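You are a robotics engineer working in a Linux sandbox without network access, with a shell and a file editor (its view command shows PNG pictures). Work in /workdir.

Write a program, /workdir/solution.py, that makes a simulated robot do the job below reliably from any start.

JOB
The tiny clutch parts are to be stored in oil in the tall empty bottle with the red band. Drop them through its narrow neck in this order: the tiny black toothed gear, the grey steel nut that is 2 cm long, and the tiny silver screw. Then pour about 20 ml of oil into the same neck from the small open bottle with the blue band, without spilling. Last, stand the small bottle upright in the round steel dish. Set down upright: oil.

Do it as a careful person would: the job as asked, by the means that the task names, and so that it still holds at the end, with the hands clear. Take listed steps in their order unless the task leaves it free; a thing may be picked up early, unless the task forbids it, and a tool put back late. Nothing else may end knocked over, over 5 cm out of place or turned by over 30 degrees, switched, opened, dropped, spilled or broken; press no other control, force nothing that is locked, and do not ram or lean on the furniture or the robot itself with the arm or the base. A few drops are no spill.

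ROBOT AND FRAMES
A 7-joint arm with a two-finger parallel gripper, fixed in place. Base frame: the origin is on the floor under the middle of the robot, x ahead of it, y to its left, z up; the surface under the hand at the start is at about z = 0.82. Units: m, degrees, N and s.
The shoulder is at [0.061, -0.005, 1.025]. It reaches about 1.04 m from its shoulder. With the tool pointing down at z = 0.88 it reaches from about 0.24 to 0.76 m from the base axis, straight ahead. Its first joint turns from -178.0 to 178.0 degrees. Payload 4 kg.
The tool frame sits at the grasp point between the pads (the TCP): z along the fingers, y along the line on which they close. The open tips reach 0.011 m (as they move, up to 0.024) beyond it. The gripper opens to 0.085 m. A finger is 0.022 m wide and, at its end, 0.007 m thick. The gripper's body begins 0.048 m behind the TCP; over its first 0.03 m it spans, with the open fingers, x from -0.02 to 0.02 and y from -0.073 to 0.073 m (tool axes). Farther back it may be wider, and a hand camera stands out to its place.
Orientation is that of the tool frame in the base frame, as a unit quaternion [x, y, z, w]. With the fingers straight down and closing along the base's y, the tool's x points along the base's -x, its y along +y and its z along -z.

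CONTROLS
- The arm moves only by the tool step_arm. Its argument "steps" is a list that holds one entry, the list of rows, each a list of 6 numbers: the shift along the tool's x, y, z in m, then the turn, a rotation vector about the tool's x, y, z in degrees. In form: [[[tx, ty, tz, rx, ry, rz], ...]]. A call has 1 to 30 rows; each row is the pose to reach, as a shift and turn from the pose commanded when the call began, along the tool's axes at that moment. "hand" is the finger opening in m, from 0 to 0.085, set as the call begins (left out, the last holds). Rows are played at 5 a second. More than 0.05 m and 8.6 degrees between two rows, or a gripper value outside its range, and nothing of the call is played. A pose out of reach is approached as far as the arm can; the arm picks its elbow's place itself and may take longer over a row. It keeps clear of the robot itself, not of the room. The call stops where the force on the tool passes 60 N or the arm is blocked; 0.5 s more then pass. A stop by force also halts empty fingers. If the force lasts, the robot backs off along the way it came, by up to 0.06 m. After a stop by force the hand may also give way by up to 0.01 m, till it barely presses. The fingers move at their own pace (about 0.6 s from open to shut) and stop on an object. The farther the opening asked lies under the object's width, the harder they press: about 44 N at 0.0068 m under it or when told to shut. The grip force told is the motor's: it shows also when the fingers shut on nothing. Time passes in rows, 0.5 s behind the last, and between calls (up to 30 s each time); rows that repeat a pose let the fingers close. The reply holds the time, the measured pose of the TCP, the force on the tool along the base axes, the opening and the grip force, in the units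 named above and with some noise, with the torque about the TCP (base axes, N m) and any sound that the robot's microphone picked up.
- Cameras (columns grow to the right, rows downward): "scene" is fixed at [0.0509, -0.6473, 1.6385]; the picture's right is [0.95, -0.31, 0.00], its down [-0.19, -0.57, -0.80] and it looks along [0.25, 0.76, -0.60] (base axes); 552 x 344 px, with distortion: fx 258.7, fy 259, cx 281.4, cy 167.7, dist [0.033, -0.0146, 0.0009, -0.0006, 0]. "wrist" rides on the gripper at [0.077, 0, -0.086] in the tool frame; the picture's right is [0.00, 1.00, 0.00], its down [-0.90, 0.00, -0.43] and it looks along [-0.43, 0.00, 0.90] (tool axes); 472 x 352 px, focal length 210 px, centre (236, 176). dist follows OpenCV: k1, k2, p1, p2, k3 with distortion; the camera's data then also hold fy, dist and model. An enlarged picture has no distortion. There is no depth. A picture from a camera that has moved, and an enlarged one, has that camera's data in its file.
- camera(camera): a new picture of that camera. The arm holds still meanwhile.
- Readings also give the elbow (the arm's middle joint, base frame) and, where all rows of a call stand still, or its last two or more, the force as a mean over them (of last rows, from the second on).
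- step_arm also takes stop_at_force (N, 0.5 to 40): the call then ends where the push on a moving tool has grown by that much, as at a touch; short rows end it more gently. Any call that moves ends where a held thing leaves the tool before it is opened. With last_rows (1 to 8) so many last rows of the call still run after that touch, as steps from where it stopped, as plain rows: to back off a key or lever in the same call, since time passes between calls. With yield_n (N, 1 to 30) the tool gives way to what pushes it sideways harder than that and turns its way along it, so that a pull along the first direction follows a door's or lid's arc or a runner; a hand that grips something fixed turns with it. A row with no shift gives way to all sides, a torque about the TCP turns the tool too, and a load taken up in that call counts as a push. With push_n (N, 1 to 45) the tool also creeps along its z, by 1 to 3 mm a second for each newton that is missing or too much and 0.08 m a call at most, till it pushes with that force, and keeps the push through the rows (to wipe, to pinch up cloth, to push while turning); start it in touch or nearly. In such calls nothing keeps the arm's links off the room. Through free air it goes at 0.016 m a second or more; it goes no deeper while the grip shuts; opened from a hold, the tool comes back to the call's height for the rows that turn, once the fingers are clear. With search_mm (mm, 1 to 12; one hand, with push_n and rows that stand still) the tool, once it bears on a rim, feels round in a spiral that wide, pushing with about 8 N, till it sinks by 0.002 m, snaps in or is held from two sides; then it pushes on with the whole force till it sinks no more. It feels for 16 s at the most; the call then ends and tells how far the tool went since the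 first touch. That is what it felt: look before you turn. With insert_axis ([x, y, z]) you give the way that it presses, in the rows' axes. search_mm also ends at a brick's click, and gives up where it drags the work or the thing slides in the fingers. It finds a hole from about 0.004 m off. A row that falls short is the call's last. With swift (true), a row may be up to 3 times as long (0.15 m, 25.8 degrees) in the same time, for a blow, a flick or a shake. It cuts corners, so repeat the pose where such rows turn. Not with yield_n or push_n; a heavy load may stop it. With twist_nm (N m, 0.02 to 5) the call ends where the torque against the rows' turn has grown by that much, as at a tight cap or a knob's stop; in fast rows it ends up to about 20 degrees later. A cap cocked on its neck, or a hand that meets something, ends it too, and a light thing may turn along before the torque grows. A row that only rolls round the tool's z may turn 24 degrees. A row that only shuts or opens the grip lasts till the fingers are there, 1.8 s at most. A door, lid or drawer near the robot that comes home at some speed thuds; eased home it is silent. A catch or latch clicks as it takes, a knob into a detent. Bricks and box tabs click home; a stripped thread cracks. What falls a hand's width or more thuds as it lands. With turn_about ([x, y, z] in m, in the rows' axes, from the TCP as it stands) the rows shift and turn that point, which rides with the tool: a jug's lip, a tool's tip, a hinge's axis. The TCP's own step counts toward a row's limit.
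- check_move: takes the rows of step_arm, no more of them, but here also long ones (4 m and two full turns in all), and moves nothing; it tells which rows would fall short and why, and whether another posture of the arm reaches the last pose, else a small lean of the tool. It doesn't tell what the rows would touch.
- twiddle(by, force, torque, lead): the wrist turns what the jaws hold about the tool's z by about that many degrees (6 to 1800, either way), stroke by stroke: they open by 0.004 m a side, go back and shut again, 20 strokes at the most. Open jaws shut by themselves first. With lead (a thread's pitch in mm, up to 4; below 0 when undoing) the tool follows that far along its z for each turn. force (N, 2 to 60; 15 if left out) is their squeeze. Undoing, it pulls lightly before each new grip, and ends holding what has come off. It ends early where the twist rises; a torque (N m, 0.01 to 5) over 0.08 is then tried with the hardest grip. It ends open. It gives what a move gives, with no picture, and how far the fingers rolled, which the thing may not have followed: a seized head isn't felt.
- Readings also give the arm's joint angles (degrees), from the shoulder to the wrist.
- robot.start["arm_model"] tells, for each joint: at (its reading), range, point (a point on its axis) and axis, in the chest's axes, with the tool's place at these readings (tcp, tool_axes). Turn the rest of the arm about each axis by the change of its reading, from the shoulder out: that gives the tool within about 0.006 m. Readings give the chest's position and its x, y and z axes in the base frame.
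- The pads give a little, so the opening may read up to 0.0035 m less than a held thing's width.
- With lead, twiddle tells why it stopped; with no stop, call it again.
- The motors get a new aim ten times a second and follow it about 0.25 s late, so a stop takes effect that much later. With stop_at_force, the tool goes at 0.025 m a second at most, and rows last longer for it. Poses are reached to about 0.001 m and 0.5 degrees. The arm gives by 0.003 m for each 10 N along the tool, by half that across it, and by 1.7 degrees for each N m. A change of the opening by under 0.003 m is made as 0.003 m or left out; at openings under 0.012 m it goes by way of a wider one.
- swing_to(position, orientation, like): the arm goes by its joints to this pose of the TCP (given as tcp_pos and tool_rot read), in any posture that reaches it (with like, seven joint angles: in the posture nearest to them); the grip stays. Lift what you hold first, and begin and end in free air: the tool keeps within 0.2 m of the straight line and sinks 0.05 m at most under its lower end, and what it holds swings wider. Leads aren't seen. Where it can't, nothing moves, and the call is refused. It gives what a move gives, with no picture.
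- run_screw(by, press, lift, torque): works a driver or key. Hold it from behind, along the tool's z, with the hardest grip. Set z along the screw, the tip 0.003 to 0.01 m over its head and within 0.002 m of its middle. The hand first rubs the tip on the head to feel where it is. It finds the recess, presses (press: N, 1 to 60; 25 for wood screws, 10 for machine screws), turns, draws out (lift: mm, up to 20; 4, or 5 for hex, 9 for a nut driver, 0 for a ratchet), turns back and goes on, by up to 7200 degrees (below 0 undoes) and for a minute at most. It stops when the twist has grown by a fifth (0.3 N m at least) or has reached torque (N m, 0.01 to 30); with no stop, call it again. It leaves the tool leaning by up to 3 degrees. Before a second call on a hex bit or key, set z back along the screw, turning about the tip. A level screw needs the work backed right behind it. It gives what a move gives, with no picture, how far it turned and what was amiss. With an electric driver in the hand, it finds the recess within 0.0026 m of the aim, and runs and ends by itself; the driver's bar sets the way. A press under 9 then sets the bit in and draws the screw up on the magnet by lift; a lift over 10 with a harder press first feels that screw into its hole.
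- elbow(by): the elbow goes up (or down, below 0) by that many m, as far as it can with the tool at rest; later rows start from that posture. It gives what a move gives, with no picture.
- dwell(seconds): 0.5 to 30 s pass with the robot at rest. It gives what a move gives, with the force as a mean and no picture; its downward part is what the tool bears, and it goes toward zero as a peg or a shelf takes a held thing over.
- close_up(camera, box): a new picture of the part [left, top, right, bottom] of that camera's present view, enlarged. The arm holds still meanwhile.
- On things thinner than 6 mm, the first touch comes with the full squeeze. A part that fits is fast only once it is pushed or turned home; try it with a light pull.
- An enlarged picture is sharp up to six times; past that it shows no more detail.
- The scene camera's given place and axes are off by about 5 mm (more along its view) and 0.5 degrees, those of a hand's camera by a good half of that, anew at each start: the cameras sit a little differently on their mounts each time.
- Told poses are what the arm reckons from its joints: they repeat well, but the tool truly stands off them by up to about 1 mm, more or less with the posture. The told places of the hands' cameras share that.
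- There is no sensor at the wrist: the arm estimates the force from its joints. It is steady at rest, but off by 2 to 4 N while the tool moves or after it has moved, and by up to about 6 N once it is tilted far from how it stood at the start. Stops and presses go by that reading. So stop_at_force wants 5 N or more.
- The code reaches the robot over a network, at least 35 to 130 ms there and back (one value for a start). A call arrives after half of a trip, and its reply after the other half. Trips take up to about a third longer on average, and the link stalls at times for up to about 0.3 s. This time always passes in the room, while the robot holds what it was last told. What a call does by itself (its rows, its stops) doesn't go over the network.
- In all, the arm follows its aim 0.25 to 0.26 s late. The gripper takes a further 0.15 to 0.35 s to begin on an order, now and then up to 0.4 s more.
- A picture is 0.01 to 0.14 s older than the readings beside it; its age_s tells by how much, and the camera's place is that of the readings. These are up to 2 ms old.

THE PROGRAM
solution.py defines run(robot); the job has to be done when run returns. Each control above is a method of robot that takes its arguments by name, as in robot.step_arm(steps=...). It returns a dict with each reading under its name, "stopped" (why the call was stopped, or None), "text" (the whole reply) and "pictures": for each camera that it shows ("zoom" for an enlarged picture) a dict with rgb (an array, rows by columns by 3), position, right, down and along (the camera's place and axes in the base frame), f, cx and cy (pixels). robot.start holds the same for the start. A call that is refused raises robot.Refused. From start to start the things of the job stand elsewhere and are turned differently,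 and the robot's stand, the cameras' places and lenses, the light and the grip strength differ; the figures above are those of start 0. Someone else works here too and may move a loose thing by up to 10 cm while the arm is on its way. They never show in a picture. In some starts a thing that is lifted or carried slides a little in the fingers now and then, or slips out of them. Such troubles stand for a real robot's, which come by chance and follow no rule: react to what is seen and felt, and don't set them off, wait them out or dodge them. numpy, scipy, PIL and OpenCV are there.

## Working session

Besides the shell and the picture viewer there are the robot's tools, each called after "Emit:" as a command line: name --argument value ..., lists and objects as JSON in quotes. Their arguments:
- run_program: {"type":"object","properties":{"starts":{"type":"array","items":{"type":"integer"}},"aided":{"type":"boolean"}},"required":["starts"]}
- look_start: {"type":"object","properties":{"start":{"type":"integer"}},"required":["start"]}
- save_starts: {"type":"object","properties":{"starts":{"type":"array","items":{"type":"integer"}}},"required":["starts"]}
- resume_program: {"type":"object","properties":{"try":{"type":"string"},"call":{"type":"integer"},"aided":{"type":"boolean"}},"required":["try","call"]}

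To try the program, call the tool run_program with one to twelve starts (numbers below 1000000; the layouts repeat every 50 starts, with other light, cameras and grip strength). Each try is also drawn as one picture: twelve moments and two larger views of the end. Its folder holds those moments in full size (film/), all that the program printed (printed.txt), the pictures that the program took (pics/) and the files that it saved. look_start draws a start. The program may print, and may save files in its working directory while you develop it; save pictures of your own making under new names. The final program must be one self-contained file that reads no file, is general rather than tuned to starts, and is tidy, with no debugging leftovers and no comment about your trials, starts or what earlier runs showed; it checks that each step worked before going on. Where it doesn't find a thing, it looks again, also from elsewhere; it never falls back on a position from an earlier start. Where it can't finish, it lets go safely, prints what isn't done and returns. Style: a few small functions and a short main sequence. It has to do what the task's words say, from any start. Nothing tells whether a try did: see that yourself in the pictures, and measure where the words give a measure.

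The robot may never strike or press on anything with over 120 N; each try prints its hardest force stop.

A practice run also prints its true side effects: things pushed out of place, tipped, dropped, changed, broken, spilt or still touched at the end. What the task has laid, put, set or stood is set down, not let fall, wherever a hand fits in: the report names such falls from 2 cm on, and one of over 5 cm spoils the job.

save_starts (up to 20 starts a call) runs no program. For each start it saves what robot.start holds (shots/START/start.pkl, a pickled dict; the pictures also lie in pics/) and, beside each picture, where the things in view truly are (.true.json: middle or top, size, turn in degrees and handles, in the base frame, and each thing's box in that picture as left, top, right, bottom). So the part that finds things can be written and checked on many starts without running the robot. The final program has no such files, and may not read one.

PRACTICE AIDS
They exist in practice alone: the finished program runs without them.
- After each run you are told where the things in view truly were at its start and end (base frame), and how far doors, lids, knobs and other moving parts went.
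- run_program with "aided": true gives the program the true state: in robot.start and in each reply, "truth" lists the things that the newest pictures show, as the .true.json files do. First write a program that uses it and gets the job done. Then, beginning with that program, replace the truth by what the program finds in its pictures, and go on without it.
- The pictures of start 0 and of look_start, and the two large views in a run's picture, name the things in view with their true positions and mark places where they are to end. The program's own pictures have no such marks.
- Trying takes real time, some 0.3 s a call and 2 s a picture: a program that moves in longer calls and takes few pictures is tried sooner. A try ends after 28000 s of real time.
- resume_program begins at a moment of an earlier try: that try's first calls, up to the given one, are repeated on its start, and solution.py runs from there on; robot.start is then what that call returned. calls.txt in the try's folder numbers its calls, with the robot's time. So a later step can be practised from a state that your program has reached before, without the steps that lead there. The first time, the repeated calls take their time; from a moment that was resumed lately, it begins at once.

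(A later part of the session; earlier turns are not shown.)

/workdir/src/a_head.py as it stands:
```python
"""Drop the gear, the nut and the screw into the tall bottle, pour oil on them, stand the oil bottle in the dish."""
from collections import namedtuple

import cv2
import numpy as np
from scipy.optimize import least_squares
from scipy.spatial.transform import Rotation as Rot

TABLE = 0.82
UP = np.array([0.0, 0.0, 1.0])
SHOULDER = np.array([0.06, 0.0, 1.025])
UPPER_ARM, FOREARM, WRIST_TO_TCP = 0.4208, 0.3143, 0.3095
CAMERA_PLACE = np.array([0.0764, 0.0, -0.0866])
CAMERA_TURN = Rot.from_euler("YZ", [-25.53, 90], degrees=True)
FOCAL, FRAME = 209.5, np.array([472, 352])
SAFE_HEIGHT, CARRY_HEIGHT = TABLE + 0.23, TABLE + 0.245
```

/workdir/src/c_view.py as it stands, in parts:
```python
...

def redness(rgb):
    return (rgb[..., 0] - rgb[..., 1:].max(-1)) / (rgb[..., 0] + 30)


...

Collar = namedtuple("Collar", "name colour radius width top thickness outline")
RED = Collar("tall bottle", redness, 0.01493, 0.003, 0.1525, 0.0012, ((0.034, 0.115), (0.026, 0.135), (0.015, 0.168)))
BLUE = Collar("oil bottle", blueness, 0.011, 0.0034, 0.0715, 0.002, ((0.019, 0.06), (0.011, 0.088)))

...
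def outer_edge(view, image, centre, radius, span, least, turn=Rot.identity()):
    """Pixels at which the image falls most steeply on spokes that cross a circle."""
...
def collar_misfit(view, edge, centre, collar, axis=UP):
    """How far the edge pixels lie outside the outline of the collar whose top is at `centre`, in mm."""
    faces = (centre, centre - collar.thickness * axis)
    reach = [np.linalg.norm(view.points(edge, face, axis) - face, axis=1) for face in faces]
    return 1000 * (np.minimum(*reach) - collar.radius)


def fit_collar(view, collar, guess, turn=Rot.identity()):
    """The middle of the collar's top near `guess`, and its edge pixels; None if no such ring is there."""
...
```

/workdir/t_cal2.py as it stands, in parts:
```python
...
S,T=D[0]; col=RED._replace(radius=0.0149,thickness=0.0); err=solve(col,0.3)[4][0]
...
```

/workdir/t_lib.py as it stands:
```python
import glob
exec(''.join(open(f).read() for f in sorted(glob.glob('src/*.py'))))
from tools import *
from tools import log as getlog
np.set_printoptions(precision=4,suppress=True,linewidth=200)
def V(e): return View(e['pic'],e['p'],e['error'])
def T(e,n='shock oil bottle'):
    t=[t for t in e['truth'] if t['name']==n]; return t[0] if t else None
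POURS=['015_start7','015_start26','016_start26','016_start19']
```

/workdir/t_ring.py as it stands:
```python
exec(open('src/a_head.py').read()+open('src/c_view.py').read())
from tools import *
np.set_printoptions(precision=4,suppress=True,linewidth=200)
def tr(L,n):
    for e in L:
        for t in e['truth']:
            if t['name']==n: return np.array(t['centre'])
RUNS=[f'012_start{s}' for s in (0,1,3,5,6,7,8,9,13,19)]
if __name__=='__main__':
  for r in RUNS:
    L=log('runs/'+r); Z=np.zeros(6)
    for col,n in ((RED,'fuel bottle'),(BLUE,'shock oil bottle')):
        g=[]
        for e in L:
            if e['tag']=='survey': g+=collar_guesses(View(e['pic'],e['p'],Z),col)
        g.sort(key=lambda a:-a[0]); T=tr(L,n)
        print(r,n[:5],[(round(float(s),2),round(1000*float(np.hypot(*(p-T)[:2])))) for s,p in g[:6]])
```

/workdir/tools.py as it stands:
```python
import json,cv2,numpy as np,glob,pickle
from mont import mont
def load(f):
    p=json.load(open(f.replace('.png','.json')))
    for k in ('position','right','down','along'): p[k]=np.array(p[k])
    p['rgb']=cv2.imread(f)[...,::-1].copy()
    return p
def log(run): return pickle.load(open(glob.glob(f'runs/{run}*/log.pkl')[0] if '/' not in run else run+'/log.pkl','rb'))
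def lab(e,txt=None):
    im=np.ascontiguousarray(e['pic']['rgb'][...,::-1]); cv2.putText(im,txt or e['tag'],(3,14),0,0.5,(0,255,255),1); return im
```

View /workdir/m.png

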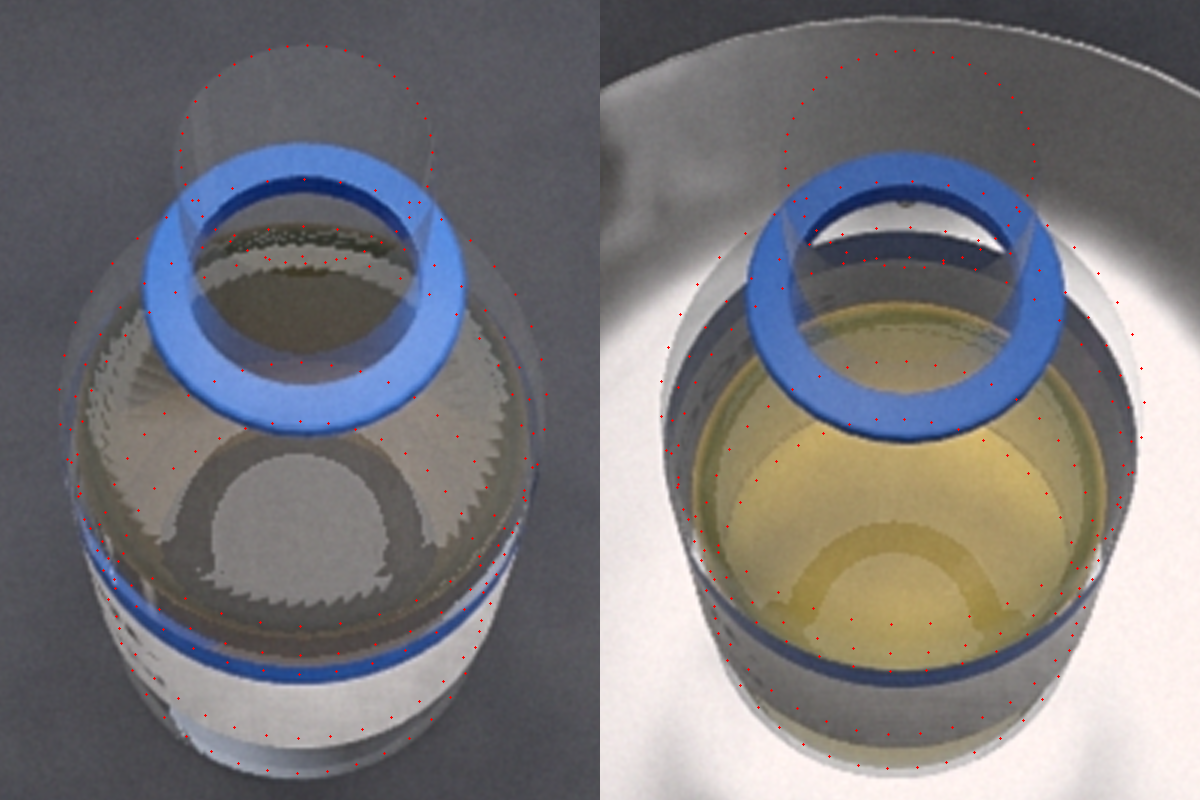

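```bash
cd /workdir && python3 - <<'E'
s=open('src/c_view.py').read()
a=s.index('def redness('); b=s.index('Collar = ')
s=s[:a]+'''def light(rgb):
    return cv2.dilate(rgb.max(-1), np.ones((7, 7))) + 30


def redness(rgb):
    return (rgb[..., 0] - rgb[..., 1:].max(-1)) / light(rgb)


def blueness(rgb):
    return (rgb[..., 2] - rgb[..., 0]) / light(rgb)


'''+s[b:]
open('src/c_view.py','w').write(s)
E
python3 t_ring.py | cut -c1-75 | paste - - ; sed -i 's/^for rad,th in .*/for rad,th in ((0.015,0.0012),(0.01493,0.0012),(0.015,0.0015),(0.015,0.0009)):/; /^import sys/,$d' t_cal2.py; python3 t_cal2.py; python3 - <<'E'
from t_lib import *
D=[]
for r in POURS:
    L=getlog('runs/'+r); S=[]
    for e in L:
        if e['tag'] in('top','pre','gripped'):
            v=V(e); c=np.r_[T(e)['centre'][:2],TABLE+BLUE.top]; f=fit_collar(v,BLUE,c); S.append((v,f[1])); print(r,e['tag'],((f[0]-c)*1000).round(1),len(f[1]),end=' | ')
    D.append((S,c)); print()
def mis(x,sep=False):
    col=BLUE._replace(radius=x[0],thickness=x[2])
    r=[collar_misfit(v,e,np.r_[x[3+6*i+2*j:5+6*i+2*j],TABLE+x[1]],col) for i,(S,c) in enumerate(D) for j,(v,e) in enumerate(S)]
    return r if sep else np.concatenate(r)
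f=least_squares(mis,np.r_[0.011,0.0715,0.002,np.concatenate([np.tile(c[:2],3) for S,c in D])],x_scale=0.001,loss='soft_l1',f_scale=0.05); print(f.x[:3]*1000,np.std(f.fun))
for r in mis(f.x,True)[:6]: print(r[::5].round(2))
E
```

```text
012_start0 fuel  [(0.78, 5), (0.39, 467), (0.37, 393), (0.37, 327), (0.36, 	012_start0 shock [(1.01, 4), (0.54, 551), (0.46, 604), (0.36, 546), (0.36, 
012_start1 fuel  [(0.63, 6), (0.43, 277), (0.35, 229), (0.34, 203), (0.32, 	012_start1 shock [(1.01, 7), (1.01, 6), (0.42, 303), (0.4, 310), (0.38, 307
012_start3 fuel  [(0.81, 4), (0.42, 177), (0.4, 176), (0.38, 341), (0.33, 2	012_start3 shock [(1.01, 4), (0.84, 4), (0.65, 490), (0.48, 495), (0.42, 48
012_start5 fuel  [(0.79, 2), (0.46, 2), (0.37, 428), (0.36, 398), (0.34, 44	012_start5 shock [(1.01, 1), (0.43, 401), (0.4, 385), (0.39, 364), (0.38, 4
012_start6 fuel  [(0.76, 3), (0.52, 535), (0.43, 138), (0.4, 137), (0.36, 5	012_start6 shock [(1.01, 3), (0.57, 5), (0.46, 357), (0.42, 338), (0.42, 35
012_start7 fuel  [(0.72, 4), (0.57, 438), (0.55, 5), (0.41, 393), (0.38, 32	012_start7 shock [(1.01, 5), (0.52, 4), (0.46, 383), (0.42, 532), (0.41, 41
012_start8 fuel  [(0.48, 2), (0.41, 186), (0.36, 136), (0.35, 238), (0.34, 	012_start8 shock [(0.82, 3), (0.62, 431), (0.59, 464), (0.49, 473), (0.44, 
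012_start9 fuel  [(0.69, 3), (0.56, 515), (0.41, 314), (0.37, 504), (0.37, 	012_start9 shock [(1.01, 1), (0.72, 3), (0.56, 355), (0.54, 366), (0.46, 20
012_start13 fuel  [(0.84, 2), (0.38, 307), (0.35, 256), (0.32, 357), (0.29,	012_start13 shock [(1.01, 3), (1.01, 1), (0.61, 315), (0.44, 232), (0.42, 2
012_start19 fuel  [(0.74, 6), (0.71, 7), (0.52, 453), (0.4, 421), (0.39, 46	012_start19 shock [(1.01, 7), (0.51, 370), (0.47, 334), (0.42, 386), (0.4, 
0.015 0.0012 0.124 [ 0.479  0.    -0.127 -0.838  2.088  0.221] [ 0.388 -0.07 ] [-0.086 -0.085 -0.069 -0.067 -0.065 -0.062]
0.01493 0.0012 0.096 [ 0.442  0.01   0.115 -0.923  2.048  0.22 ] [ 0.383 -0.072] [-0.026 -0.027 -0.02  -0.011 -0.015 -0.001]
0.015 0.0015 0.139 [ 0.48   0.009 -0.052 -0.803  2.05   0.176] [ 0.389 -0.065] [-0.107 -0.118 -0.075 -0.072 -0.071 -0.093]
0.015 0.0009 0.113 [ 0.471 -0.005 -0.213 -0.841  2.112  0.252] [ 0.387 -0.074] [-0.065 -0.052 -0.061 -0.062 -0.057 -0.03 ]
015_start7 top [ 0.8 -0.3  1.7] 90 | 015_start7 pre [ 0.4 -1.  -1.2] 90 | 015_start7 gripped [ 0.7 -0.1  1.1] 90 | 
015_start26 top [-0.6 -0.1  1.9] 90 | 015_start26 pre [ 0.2 -0.8 -1.2] 90 | 015_start26 gripped [0.1 0.9 0.5] 90 | 
016_start26 top [-0.4 -0.1  2.4] 90 | 016_start26 pre [ 0.2 -0.5 -1. ] 89 | 016_start26 gripped [0.4 0.7 0.7] 90 | 
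016_start19 top [0.8 0.3 1.6] 90 | 016_start19 pre [ 0.8  0.4 -1.4] 90 | 016_start19 gripped [-0.5  1.4  0.6] 90 | 
[11.0747 71.6816  0.356 ] 0.03202759187739687
[ 0.02 -0.01 -0.02 -0.01  0.01  0.01 -0.01  0.01 -0.    0.02 -0.03 -0.03 -0.01  0.04  0.   -0.02 -0.02  0.02]
[-0.03 -0.03 -0.06 -0.03  0.01 -0.03 -0.03 -0.03 -0.08  0.02  0.   -0.05 -0.02 -0.02 -0.04 -0.05 -0.07 -0.01]
[0.09 0.05 0.02 0.04 0.1  0.07 0.06 0.07 0.08 0.07 0.03 0.04 0.04 0.07 0.05 0.05 0.05 0.06]
[ 0.   -0.01 -0.    0.    0.01 -0.03 -0.    0.04  0.03  0.01 -0.02 -0.01 -0.02 -0.    0.01  0.03  0.02  0.01]
[-0.01 -0.05  0.    0.01 -0.    0.03 -0.01  0.06 -0.01 -0.01 -0.03 -0.03  0.08  0.04  0.04  0.02  0.01 -0.  ]
[-0.05 -0.05 -0.05  0.    0.01 -0.05 -0.05 -0.05 -0.01 -0.04 -0.04 -0.01 -0.01 -0.02 -0.03 -0.05 -0.03 -0.04]
```

```bash
cd /workdir && sed -i 's/BLUE = Collar("oil bottle", blueness, 0.011, 0.0034, 0.0715, 0.002,/BLUE = Collar("oil bottle", blueness, 0.01107, 0.0034, 0.0717, 0.0004,/; s/redness, 0.01493/redness, 0.01491/' src/c_view.py && cat > t_hand.py <<'E'
from t_lib import *
PHI,GH=42,0.035
def inhand(v,c0,tilt0):
    """collar centre in tool frame, lean"""
    def frame(t): return v.tool*Rot.from_euler('y',-(90-PHI)+0,degrees=True).inv()*Rot.from_euler('y',0)
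    def axis(t): a=np.radians(PHI-t); return v.tool.apply([np.cos(a),0,-np.sin(a)])
    def turn(t): return v.tool*Rot.from_euler('y',90+PHI-t,degrees=True)
    c=v.tcp+v.tool.apply(c0); col=blueness(v.rgb); t=tilt0
    for span in (0.008,0.003,0.0015):
        edge=outer_edge(v,col,c,BLUE.radius+(0.002 if span>0.005 else 0),span,0.1,turn(t))
        if len(edge)<20: return None
        f=least_squares(lambda x:np.r_[collar_misfit(v,edge,x[:3],BLUE,axis(x[3]*1000)),(x[3]*1000-tilt0)*0.002],np.r_[c,t/1000],x_scale=0.001,loss='cauchy',f_scale=0.3 if span>0.005 else 0.05)
        c,t=f.x[:3],f.x[3]*1000
    return v.tool.inv().apply(c-v.tcp),t,np.sum(np.abs(f.fun)<0.1),np.median(np.abs(f.fun))
if __name__=='__main__':
  for r in POURS:
    L=getlog('runs/'+r); a=np.radians(PHI); c=(BLUE.top-GH)*np.array([np.cos(a),0,-np.sin(a)]); t=0; print(r)
    for e in L:
        if e['tag'] in('gripped','lift','t40','set','p60','p70','p76','p80','p84','hold2') or e['tag'][:5]=='level' and 'neck' not in e['tag']:
            v=V(e); o=inhand(v,c,t)
            if o is None: print(e['tag'],None); continue
            c,t=o[:2]; a=np.radians(PHI-t); ax=v.tool.apply([np.cos(a),0,-np.sin(a)]); mid=v.tcp+v.tool.apply(c)-(BLUE.top-0.044)*ax
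            print('  ',e['tag'],(c*1000).round(1),round(t,1),o[2],round(o[3],3),'tilt',round(np.degrees(np.arccos(ax[2])),1),T(e)['tilt'],((mid-T(e)['centre'])*1000).round(1))
E
python3 t_hand.py
```

```text
015_start7
   gripped [ 27.8  -0.5 -25.2] 0.3 91 0.012 tilt 0.6 0 [0.9 0.1 0.4]
   lift [ 27.9  -0.5 -25.2] 0.4 91 0.011 tilt 0.3 1 [0.9 0.3 0.1]
   level0 dish [ 27.9  -0.5 -25.2] 1.1 91 0.014 tilt 1.4 0 [1.2 0.6 0.1]
   level0 mat [ 27.9  -0.5 -25.3] 0.6 91 0.013 tilt 0.7 1 [0.7 0.6 0.3]
   t40 [ 27.8  -0.5 -25.2] 0.7 91 0.016 tilt 40.7 40 [ 1.  -0.7  0.6]
   p60 [ 27.8  -0.5 -25.1] 1.5 82 0.014 tilt 61.4 60 [ 0.1 -0.8  0.6]
   p70 [ 27.7  -0.4 -25.1] 1.6 82 0.02 tilt 71.9 70 [ 0.7 -0.6  0.3]
   p76 [ 27.7  -0.4 -25.1] 1.5 82 0.015 tilt 77.7 76 [ 0.5 -0.5  0.3]
   p80 [ 27.7  -0.4 -25.1] 1.7 82 0.02 tilt 81.8 80 [ 0.9 -1.2  1.1]
   p84 [ 27.7  -0.4 -25. ] 2.1 66 0.018 tilt 86.2 84 [ 0.3 -0.5  0.9]
   hold2 [ 27.7  -0.4 -25. ] 1.9 68 0.02 tilt 90.1 88 [-0.2 -0.7  0.5]
   level1 dish [ 27.9  -0.4 -25.2] 1.0 91 0.011 tilt 1.3 0 [1.3 1.3 0.9]
   level1 mat [ 27.8  -0.4 -25.2] 0.4 91 0.014 tilt 0.4 0 [0.7 0.9 1. ]
   set [ 27.8  -0.4 -25.1] 0.9 91 0.011 tilt 0.9 0 [1.1 1.3 0.4]
015_start26
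   gripped [ 26.1  -0.5 -25.2] 0.2 91 0.014 tilt 0.4 0 [ 0.1  1.  -0.2]
   lift [ 26.1  -0.5 -25.2] 0.3 91 0.012 tilt 0.4 0 [-0.5  1.2 -0.6]
   level0 dish [ 25.8  -0.5 -25.4] 0.6 90 0.013 tilt 0.5 0 [ 0.2  1.2 -0.2]
   level0 mat [ 25.7  -0.5 -25.6] 0.3 91 0.012 tilt 0.3 0 [-0.1  0.5 -0.6]
   t40 [ 25.6  -0.5 -25.5] 0.7 91 0.015 tilt 40.9 40 [0.2 1.1 0.8]
   p60 [ 29.9  -0.4 -22.7] 2.5 91 0.014 tilt 62.4 62 [0.4 1.1 0.1]
   p70 [ 29.8  -0.4 -22.6] 2.3 91 0.015 tilt 72.5 72 [0.1 0.9 0.8]
   p76 [ 29.9  -0.4 -22.7] 2.7 74 0.016 tilt 78.6 78 [0.3 0.3 0.9]
   hold2 [ 29.8  -0.4 -22.6] 2.3 71 0.02 tilt 81.4 81 [0.7 0.6 0.6]
   level1 dish [ 29.6  -0.3 -20.4] 6.0 91 0.013 tilt 5.8 6 [ 0.4  1.1 -1. ]
   level1 mat [ 29.6  -0.3 -20.5] 6.2 91 0.013 tilt 6.1 6 [ 0.5  0.6 -0.2]
   set [ 30.2  -0.3 -14.3] 14.0 91 0.02 tilt 14.1 16 [-0.5 -0.6 -1.4]
016_start26
   gripped [ 26.6  -0.3 -25.3] 0.4 91 0.013 tilt 0.6 0 [0.3 0.8 0.1]
   lift [ 26.3  -0.3 -25.4] -0.0 91 0.015 tilt 0.2 0 [-0.7  0.5  0.2]
   level0 dish [ 25.7  -0.3 -25.7] 0.5 91 0.012 tilt 0.5 0 [ 0.6  0.9 -0.3]
   level0 mat [ 25.7  -0.3 -25.8] 0.4 91 0.013 tilt 0.5 1 [ 0.5  1.5 -0.5]
   t40 [ 22.9  -0.3 -24.3] 3.4 91 0.012 tilt 43.3 42 [0.3 0.9 1. ]
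   p60 [ 22.8  -0.3 -24.2] 3.5 86 0.017 tilt 63.6 62 [-0.4  1.1  0.4]
   p70 [ 22.8  -0.3 -24.1] 3.5 85 0.016 tilt 73.5 72 [0.6 0.3 1.1]
   p76 [ 22.2  -0.3 -24.5] -19.7 76 0.021 tilt 56.2 78 [ 0.1 -3.9 -9.3]
   p80 [ 22.2  -0.3 -24.4] -19.8 66 0.021 tilt 60.4 83 [ 0.  -2.9 -9.5]
   p84 [ 22.2  -0.3 -24.4] -20.5 62 0.021 tilt 63.7 87 [ 0.  -1.9 -9.8]
   hold2 [ 22.1  -0.3 -24.3] -19.5 64 0.023 tilt 66.7 88 [ 0.  -1.3 -9. ]
   level1 dish [ 22.4  -0.3 -24.6] -19.7 90 0.019 tilt 20.0 2 [ 0.4 -9.2  1. ]
   level1 mat [ 23.5  -0.3 -23.4] -25.5 90 0.02 tilt 25.5 7 [  0.  -13.5   2. ]
   set [ 23.3  -0.3 -23.3] -27.0 90 0.025 tilt 26.9 7 [ -2.2 -13.7   2.1]
016_start19
   gripped [ 25.9   0.  -24.7] 0.5 91 0.014 tilt 0.5 0 [-0.7  1.2  0. ]
   lift [ 25.9   0.  -24.7] 0.6 91 0.012 tilt 0.6 0 [-1.1  0.6 -0.1]
   level0 dish [ 26.   -0.  -24.7] 1.2 91 0.015 tilt 1.2 0 [0.9 1.  1.2]
   level0 mat [ 26.   -0.1 -24.8] 0.9 91 0.012 tilt 1.0 0 [0.7 0.5 0.4]
   t40 [ 25.9  -0.1 -24.7] 0.9 91 0.016 tilt 40.5 40 [ 0.9 -0.4  0.9]
   p60 [ 25.9  -0.1 -24.6] 1.3 91 0.014 tilt 61.4 60 [ 0.5 -0.9  0.5]
   p70 [ 25.8  -0.1 -24.6] 1.4 91 0.014 tilt 71.4 70 [ 0.2 -1.1  0.1]
   p76 [ 25.9  -0.1 -24.6] 1.6 90 0.018 tilt 77.4 76 [ 0.6 -0.5 -0. ]
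   p80 [ 25.8  -0.1 -24.5] 1.2 70 0.017 tilt 81.0 80 [ 0.1 -0.7 -0.2]
   p84 [ 25.3  -0.1 -24.7] -17.9 65 0.045 tilt 65.9 84 [-0.3 -2.7 -8.2]
   hold2 [ 25.3  -0.1 -24.8] -20.9 65 0.036 tilt 65.1 86 [-1.1 -3.1 -9.6]
   level1 dish [ 25.5  -0.2 -25. ] -20.1 90 0.034 tilt 20.1 0 [ 0.8 -9.4  1.7]
   level1 mat [ 25.4  -0.2 -25. ] -19.2 91 0.033 tilt 19.6 0 [-1.6 -8.   1.8]
   set [ 25.3  -0.2 -24.9] -20.6 89 0.035 tilt 20.5 0 [ 4.7 -7.8  1.3]
```

```bash
cd /workdir && ls && cat src/a_head.py src/b_arm.py
```

```text
build.py
collect1.py
dev_base.py
dev_hook.py
err.pkl
exp_fall.py
exp_pour.py
exp_screw.py
lib0.py
lib1.py
lsthings.py
m.png
m2.png
m_scene0.png
m_scene1.png
m_wrist0.png
m_wrist1.png
mont.py
pics
runs
shots
solution.py
src
start0
t_cal.py
t_cal2.py
t_hand.py
t_lib.py
t_reach.py
t_ring.py
t_seg.py
tools.py
vol.py
"""Drop the gear, the nut and the screw into the tall bottle, pour oil on them, stand the oil bottle in the dish."""
from collections import namedtuple

import cv2
import numpy as np
from scipy.optimize import least_squares
from scipy.spatial.transform import Rotation as Rot

TABLE = 0.82
UP = np.array([0.0, 0.0, 1.0])
SHOULDER = np.array([0.06, 0.0, 1.025])
UPPER_ARM, FOREARM, WRIST_TO_TCP = 0.4208, 0.3143, 0.3095
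CAMERA_PLACE = np.array([0.0764, 0.0, -0.0866])
CAMERA_TURN = Rot.from_euler("YZ", [-25.53, 90], degrees=True)
FOCAL, FRAME = 209.5, np.array([472, 352])
SAFE_HEIGHT, CARRY_HEIGHT = TABLE + 0.23, TABLE + 0.245


class Trouble(Exception):
    """A step did not work."""


# ---------------------------------------------------------------- poses

class Pose(namedtuple("Pose", "point heading pitch")):
    """The TCP's place, with the fingers pointing along `heading` and `pitch` degrees down, the camera on top."""

    @property
    def turn(self):
        return Rot.from_euler("ZYZ", [self.heading, 90 + self.pitch, 180], degrees=True)

    def shifted(self, by):
        return self._replace(point=self.point + by)

    def at_height(self, z):
        return self._replace(point=np.r_[self.point[:2], z])

    def backed(self, by):
        return self.shifted(self.turn.apply([0, 0, -by]))


def bringing(offset, target, heading, pitch):
    """The pose that brings a point of the tool frame to the target."""
    pose = Pose(np.array(target), heading, pitch)
    return pose.shifted(-pose.turn.apply(offset))


def toward(heading):
    return np.array([np.cos(np.radians(heading)), np.sin(np.radians(heading)), 0.0])


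def bearing(point):
    return np.degrees(np.arctan2(point[1] - SHOULDER[1], point[0] - SHOULDER[0]))


def apart(a, b):
    return np.hypot(a[0] - b[0], a[1] - b[1])


def joints(pose):
    """The joint angles that reach the pose with the elbow up."""
    wrist = pose.backed(WRIST_TO_TCP).point - SHOULDER
    bend = np.arccos(np.clip((wrist @ wrist - UPPER_ARM ** 2 - FOREARM ** 2) / (2 * UPPER_ARM * FOREARM), -1, 1))
    swing = np.arctan2(wrist[1], wrist[0])
    lean = (np.arctan2(np.hypot(*wrist[:2]), wrist[2])
            - np.arctan2(FOREARM * np.sin(bend), UPPER_ARM + FOREARM * np.cos(bend)))
    hand = (Rot.from_euler("ZY", [swing, lean + bend]).inv() * pose.turn * Rot.from_euler("z", np.pi)).as_euler("ZYZ")
    return np.degrees([swing, lean, 0, bend, -hand[0], hand[1], -hand[2]])


def reachable(*poses):
    for pose in poses:
        angles = joints(pose)
        if (np.abs(angles) > [120, 120, 1, 138, 150, 114, 170]).any() or angles[3] < 14 or angles[5] < 12:
            return False
        if apart(pose.backed(WRIST_TO_TCP).point, SHOULDER) < 0.08:
            return False
    return True


def between(start, goal, count):
    return [Pose(*(a + (b - a) * k / count for a, b in zip(start, goal))) for k in range(1, count + 1)]


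def swept(start, goal):
    """Poses on an arc about the shoulder."""
    poses = []
    for k, pose in enumerate(between(start, goal, 6), 1):
        reach, angle = (np.interp(k, [0, 6], [f(start.point), f(goal.point)])
                        for f in (lambda point: apart(point, SHOULDER), bearing))
        poses.append(pose._replace(point=SHOULDER + reach * toward(angle)).at_height(pose.point[2]))
    return poses


def lifted(pose, z):
    """The pose raised to z, leaning outward as far as the arm's reach asks."""
    options = [pose.at_height(max(z, pose.point[2]))._replace(pitch=pose.pitch - lean) for lean in (0, 7, 14, 21, 28)]
    return next(filter(reachable, options), options[0]) if pose.pitch > 60 else options[0]


# ---------------------------------------------------------------- room for the hand

def tip_reach(opening):
    return np.interp(opening, [0.016, 0.04, 0.06, 0.085], [0.024, 0.0225, 0.019, 0.011])


def hand_balls(pose, opening):
    """Centres and radii of balls that cover the fingers, the hand and the forearm."""
    y, z = opening / 2, tip_reach(opening)
    half = [(x, y + 0.0035, z - 0.0035, 0.0035) for x in (-0.0075, 0, 0.0075)]
    half += [(x, y + 0.009, z - 0.012, 0.005) for x in (-0.004, 0.004)]
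    half += [(0, y + 0.01, z - 0.035, 0.012), (0, 0.042 + y / 3, -0.055, 0.019), (0, 0, -0.09, 0.042),
             (0.08, 0.02, -0.1, 0.026), (-0.038, 0.012, -0.1, 0.025), (0.05, 0.02, -0.16, 0.036),
             (0, 0, -0.16, 0.047), (0, 0, -0.21, 0.05), (0, 0, -0.26, 0.055), (0, 0, -WRIST_TO_TCP, 0.06)]
    balls = np.vstack([half, np.array(half) * [1, -1, 1, 1]])
    swing, lean = np.radians(joints(pose)[:2])
    elbow = SHOULDER + UPPER_ARM * Rot.from_euler("ZY", [swing, lean]).apply(UP)
    forearm = np.linspace(pose.backed(WRIST_TO_TCP).point, elbow, 5)
    return np.vstack([pose.point + pose.turn.apply(balls[:, :3]), forearm]), np.r_[balls[:, 3], [0.06] * 5]


def room(pose, opening, bottles):
    """The least gap between the arm and the bottles, given as {collar: place}."""
    centres, radii = hand_balls(pose, opening)
    gaps = [np.hypot(np.maximum(np.hypot(*(centres - place)[:, :2].T) - radius, 0),
                     np.maximum(centres[:, 2] - TABLE - top, 0)) - radii
            for collar, place in bottles.items() for radius, top in collar.outline]
    return np.min(gaps, initial=1.0)


# ---------------------------------------------------------------- the arm

class Arm:
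    """The arm with its gripper and camera, and what it knows of the places of the bottles."""

    def __init__(self, robot):
        self.robot, self.reply = robot, robot.start
        self.error, self.bottles, self.carrying = np.zeros(6), {}, False

    @property
    def pose(self):
        point, axes = np.array(self.reply["tcp_pos"]), Rot.from_quat(self.reply["tool_rot"]).as_matrix().T
        heading = np.degrees(np.arctan2(axes[1][1], axes[1][0])) + 90
        heading = (heading - bearing(point) + 180) % 360 - 180 + bearing(point)
        return Pose(point, heading, np.degrees(np.arctan2(-axes[2][2], axes[2] @ toward(heading))))

    @property
    def width(self):
        return self.reply["width"]

    def swing(self, pose):
        self.reply = self.robot.swing_to(position=pose.point.tolist(), orientation=pose.turn.as_quat().tolist(),
                                         like=joints(pose).tolist())

    def move(self, *goals, step=0.04, turn=7.0, **options):
        """Go through the goals on straight lines; tell whether the last was reached."""
        poses = [self.pose]
        for goal in goals:
            angle = np.degrees((poses[-1].turn.inv() * goal.turn).magnitude())
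            angle = max(angle, np.hypot(goal.heading - poses[-1].heading, goal.pitch - poses[-1].pitch))
            poses += between(poses[-1], goal, int(max(np.linalg.norm(goal.point - poses[-1].point) / step, angle / turn)) + 1)
        for first in range(1, len(poses), 29):
            part, here = poses[first:first + 29], self.pose.point
            back = Rot.from_quat(self.reply["tool_rot"]).inv()
            rows = [[*back.apply(p.point - here), *(back * p.turn).as_rotvec(degrees=True)] for p in part + part[-1:]]
            self.reply = self.robot.step_arm(steps=[np.array(rows).tolist()], **options)
            if self.reply["stopped"] or np.linalg.norm(self.pose.point - part[-1].point) > 0.005:
                return False
        return True

    def go(self, *goals, **options):
        """Move through free air."""
        if not self.move(*goals, **options) and not self.move(goals[-1], **options):
            raise Trouble("the arm did not get where it was sent")

    def travel(self, goal, **options):
        """Go to the goal by a way above the bottles."""
        start, height = self.pose, CARRY_HEIGHT if self.carrying else SAFE_HEIGHT
        if apart(start.point, goal.point) > 0.03 or abs(start.heading - goal.heading) > 10 or min(start.point[2], goal.point[2]) > height - 0.01:
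            if start.point[2] < height - 0.01:
                self.go(start.at_height(min(start.point[2] + 0.06, height)), lifted(start, height), **options)
            self.go(*swept(self.pose, lifted(goal, height)), **options)
        if np.linalg.norm(self.pose.point - goal.point) > 0.003:
            self.go(goal.at_height(min(goal.point[2] + 0.06, self.pose.point[2])), goal, **options)

    def grip(self, opening):
        self.reply = self.robot.step_arm(steps=[[[0.0] * 6] * 5], hand=opening)
        return self.width

    def look(self, point, zoom):
        """An enlarged picture about the point."""
        local = CAMERA_TURN.inv().apply(self.pose.turn.inv().apply(point - self.pose.point) - CAMERA_PLACE)
        size = np.ceil(FRAME / zoom)
        corner = np.clip(np.round(FRAME / 2 + FOCAL * local[:2] / local[2] - size / 2), 0, FRAME - size)
        reply = self.robot.close_up(camera="wrist", box=np.r_[corner, corner + size].astype(int).tolist())
        return View(reply["pictures"]["zoom"], self.pose.point, self.error)
```

```bash
cd /workdir && cat src/c_view.py src/d_parts.py build.py dev_hook.py
```

```text
# ---------------------------------------------------------------- pictures

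class View:
    """A wrist picture with its camera's pose, corrected by the error of the camera's mount."""

    def __init__(self, picture, tcp, error):
        self.picture, self.tcp = picture, np.array(tcp)
        self.rgb = picture["rgb"].astype(np.float32)
        told = Rot.from_matrix(np.column_stack([picture["right"], picture["down"], picture["along"]]))
        self.tool = told * CAMERA_TURN.inv()
        self.origin = self.tcp + self.tool.apply(CAMERA_PLACE + error[:3])
        self.axes = (told * Rot.from_rotvec(error[3:])).as_matrix()
        self.f, self.middle = picture["f"], np.array([picture["cx"], picture["cy"]]) - 0.5

    def pixels(self, points):
        local = (points - self.origin) @ self.axes
        return self.middle + self.f * local[..., :2] / np.maximum(local[..., 2:], 1e-6)

    def points(self, pixels, on, normal=UP):
        """Where the rays through the pixels meet the plane that holds the point `on`."""
        rays = np.insert((pixels - self.middle) / self.f, 2, 1.0, axis=-1) @ self.axes.T
        return self.origin + rays * (((on - self.origin) @ normal) / (rays @ normal))[..., None]

    def sample(self, image, points):
        """The image's values at a grid of points in the room; NaN outside the picture."""
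        return cv2.remap(image, self.pixels(points).astype(np.float32), None, cv2.INTER_LINEAR,
                         borderValue=(np.nan,) * 3)

    def plan(self, height, step):
        """A grid of points at this height that covers the picture."""
        corners = self.points(FRAME * np.array([[0, 0], [0, 1], [1, 0], [1, 1]]), height * UP)
        x, y = (np.arange(low, high, step) for low, high in zip(corners.min(0)[:2], corners.max(0)[:2]))
        return np.stack(np.meshgrid(x, y, [height], indexing="ij"), -1)[:, :, 0]


def light(rgb):
    return cv2.dilate(rgb.max(-1), np.ones((7, 7))) + 30


def redness(rgb):
    return (rgb[..., 0] - rgb[..., 1:].max(-1)) / light(rgb)


def blueness(rgb):
    return (rgb[..., 2] - rgb[..., 0]) / light(rgb)


Collar = namedtuple("Collar", "name colour radius width top thickness outline")
RED = Collar("tall bottle", redness, 0.01491, 0.003, 0.1525, 0.0012, ((0.034, 0.115), (0.026, 0.135), (0.015, 0.168)))
BLUE = Collar("oil bottle", blueness, 0.01107, 0.0034, 0.0717, 0.0004, ((0.019, 0.06), (0.011, 0.088)))


def ring_scores(image, step, band, beside, cap, sectors=12):
    """At each place, the share of sectors in which a band of radii exceeds the bands beside it by `cap`."""
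    n = np.arange(-round(np.max(beside) / step), round(np.max(beside) / step) + 1) * step
    radius, angle = np.hypot(*np.meshgrid(n, n)), np.arctan2(*np.meshgrid(n, n))
    score = 0
    for k in range(sectors):
        sector = np.floor(angle / (2 * np.pi) * sectors) % sectors == k
        masks = [sector & (radius > a) & (radius < b) for a, b in (band, *beside)]
        ring, *others = (cv2.filter2D(image, -1, mask / mask.sum()) for mask in masks)
        score += np.clip((ring - np.max(others, 0)) / cap, -1, 1) / sectors
    return score


def peaks(score, grid, least):
    best = (score == cv2.dilate(score, np.ones((21, 21)))) & (score > least)
    return list(zip(score[best], grid[best]))


def collar_guesses(view, collar, step=0.001):
    """Places where a ring of the collar's colour and size shows at the collar's height, as (score, point)."""
    grid, r = view.plan(TABLE + collar.top, step), collar.radius
    colour = np.nan_to_num(view.sample(collar.colour(view.rgb), grid)).clip(0.05, 1)
    score = ring_scores(colour, step, (r - collar.width, r), [(0.001, r - 0.005), (r + 0.001, r + 0.004)], 0.12)
    return peaks(score + 0.01 * cv2.blur(score, (5, 5)), grid, 0.25)


def circle(centre, radii, turn=Rot.identity(), count=90):
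    angles = np.linspace(0, 2 * np.pi, count, endpoint=False)
    spokes = turn.apply(np.column_stack([np.cos(angles), np.sin(angles), 0 * angles]))
    return centre + spokes[:, None] * np.reshape(radii, (-1, 1))


def outer_edge(view, image, centre, radius, span, least, turn=Rot.identity()):
    """Pixels at which the image falls most steeply on spokes that cross a circle."""
    radii = radius + np.linspace(-span, span, 61)
    spokes = circle(centre, radii, turn)
    profile = cv2.GaussianBlur(view.sample(image, spokes), (7, 1), 1.2)
    fall = np.nan_to_num(profile[:, :-6] - profile[:, 6:])
    weight = np.maximum(fall - 0.6 * fall.max(1, keepdims=True), 0)
    weight[np.abs(np.arange(fall.shape[1]) - fall.argmax(1)[:, None]) > 5] = 0
    good = fall.max(1) > least
    return view.pixels((spokes[good, 3:-3] * weight[good, :, None]).sum(1) / weight[good].sum(1)[:, None])


def collar_misfit(view, edge, centre, collar, axis=UP):
    """How far the edge pixels lie outside the outline of the collar whose top is at `centre`, in mm."""
    faces = (centre, centre - collar.thickness * axis)
    reach = [np.linalg.norm(view.points(edge, face, axis) - face, axis=1) for face in faces]
    return 1000 * (np.minimum(*reach) - collar.radius)


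def fit_collar(view, collar, guess, turn=Rot.identity()):
    """The middle of the collar's top near `guess`, and its edge pixels; None if no such ring is there."""
    centre, axis, colour = np.array(guess), turn.apply(UP), collar.colour(view.rgb)
    for span in (0.004, 0.002):
        edge = outer_edge(view, colour, centre, collar.radius, span, 0.1, turn)
        if len(edge) < 30:
            return None
        fit = least_squares(lambda c: collar_misfit(view, edge, c, collar, axis), centre, loss="cauchy", f_scale=0.15)
        centre = fit.x
    close = np.abs(fit.fun) < 0.3
    return (centre, edge[close]) if close.sum() >= 30 else None


def mount_error(sightings, centre):
    """The error of the camera's mount that best explains sightings of the red collar, and the misfit left."""
    def misfits(x):
        top = np.r_[x[6:], TABLE + RED.top]
        return np.concatenate([collar_misfit(View(view.picture, view.tcp, x[:6]), edge, top, RED)
                               for view, edge in sightings] + [x[:3] / 0.003, x[3:6] / 0.005])
    fit = least_squares(misfits, np.r_[np.zeros(6), centre[:2]], x_scale=0.001, diff_step=None)
    return fit.x[:6], np.sqrt(np.mean(fit.fun ** 2))


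# ---------------------------------------------------------------- small parts

def spot(size):
    return cv2.getStructuringElement(cv2.MORPH_ELLIPSE, (2 * round(size / 2) + 1,) * 2)


def things_mask(view, step):
    """A plan of the table: its grid, its brightness over the mat's, and where something lies on it."""
    grid = view.plan(TABLE + 0.003, step)
    grey = view.sample(cv2.GaussianBlur(view.rgb[..., 1:].mean(-1), (0, 0), 0.8), grid)
    seen = np.isfinite(grey)
    grey = np.where(seen, grey / np.nanmedian(grey), 1).astype(np.float32)
    pixel = np.linalg.norm(view.origin - grid[seen].mean(0)) / view.f
    slope = np.hypot(*np.gradient(grey)) * pixel / step
    edges = (slope > max(0.03, 4 * np.median(slope[seen]))) | ~seen
    edges = cv2.morphologyEx(edges.astype(np.uint8), cv2.MORPH_CLOSE, spot(0.001 / step))
    _, labels, stats, _ = cv2.connectedComponentsWithStats(1 - edges, connectivity=4)
    mat = (stats[:, cv2.CC_STAT_AREA] * step ** 2 > 0.012 ** 2) & (np.arange(len(stats)) > 0)
    mat &= np.abs(np.bincount(labels.ravel(), grey.ravel()) / stats[:, cv2.CC_STAT_AREA] - 1) < 0.45
    mask = cv2.erode((~mat[labels]).astype(np.uint8), spot(3 * pixel / step))
    return grid, grey, cv2.morphologyEx(mask, cv2.MORPH_OPEN, spot(0.0018 / step)), seen
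import sys,glob,re
core=''.join(open(f).read() for f in sorted(glob.glob('src/*.py')))
if len(sys.argv)>1 and sys.argv[1]=='final':
    core=''.join(l for l in core.splitlines(True) if not l.rstrip().endswith('#DEV'))
else:
    core+=''.join('\n\n'+open(f).read() for f in sys.argv[1:])+open('dev_hook.py').read()
open('solution.py','w').write(core); compile(core,'solution.py','exec'); print(len(core.splitlines()),'lines')


# ================= practice harness (not part of the final program)
import pickle, traceback, builtins, inspect
LOG, OUT, TR = [], [], {}
def say(*a):
    OUT.append(' '.join(np.array2string(np.array(x),precision=4,suppress_small=True,max_line_width=200) if isinstance(x,np.ndarray) else (f'{x:.4g}' if isinstance(x,float) else str(x)) for x in a))
def where():
    return '<'.join(f.function for f in inspect.stack(0)[2:8] if f.function not in ('call','look','move','go','run','<genexpr>','<listcomp>','<lambda>'))
class Spy:
    def __init__(s, robot):
        s.r=robot; s.start=robot.start; s.Refused=robot.Refused; s.last=robot.start; s.n=0; s.tag=''
        for t in robot.start.get('truth',[]): TR[t['name']]=t
    def __getattr__(s, name):
        def call(**kw):
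            s.n+=1
            r=getattr(s.r,name)(**kw)
            if 'tcp_pos' in r: s.last=r
            if r.get('stopped'): say('  STOP',s.n,where(),r['stopped'][:70],r.get('tcp_pos'))
            if r.get('heard'): say('  heard',s.n,r['heard'])
            for t in r.get('truth',[]) if r.get('pictures') else []:
                o=TR.get(t['name'])
                if o and t['name'] in ('fuel bottle','shock oil bottle','steel parts dish','pinion gear','clutch nut','clutch screw') and max(t['centre'][2],o['centre'][2])<0.906 and abs(t['centre'][2]-o['centre'][2])<0.008 and apart(o['centre'],t['centre'])>0.003: say('  MOVED',s.n,t['name'],o['centre'],t['centre'])
                TR[t['name']]=t
            if r.get('pictures'):
                LOG.append(dict(tag=s.tag or where(),n=s.n,pic=list(r['pictures'].values())[0],truth=r.get('truth',[]),p=np.array(s.last['tcp_pos']),q=s.last['tool_rot'],clock=s.last['clock'],width=s.last['width'],joints=s.last['joint angles'],error=ARM[0].error.copy() if ARM else None))
            return r
        return call
ARM=[]
_init=Arm.__init__
def _spy_init(self,robot): _init(self,robot); ARM[:]=[self]
Arm.__init__=_spy_init
_run=globals().get('dev_main') or run
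def run(robot):
    spy=Spy(robot)
    try: _run(spy)
    except Exception: say(traceback.format_exc())
    finally:
        say('end',spy.n,spy.last['clock'])
        pickle.dump(LOG,open('log.pkl','wb')); open('log.txt','w').write('\n'.join(OUT)+'\n')
```

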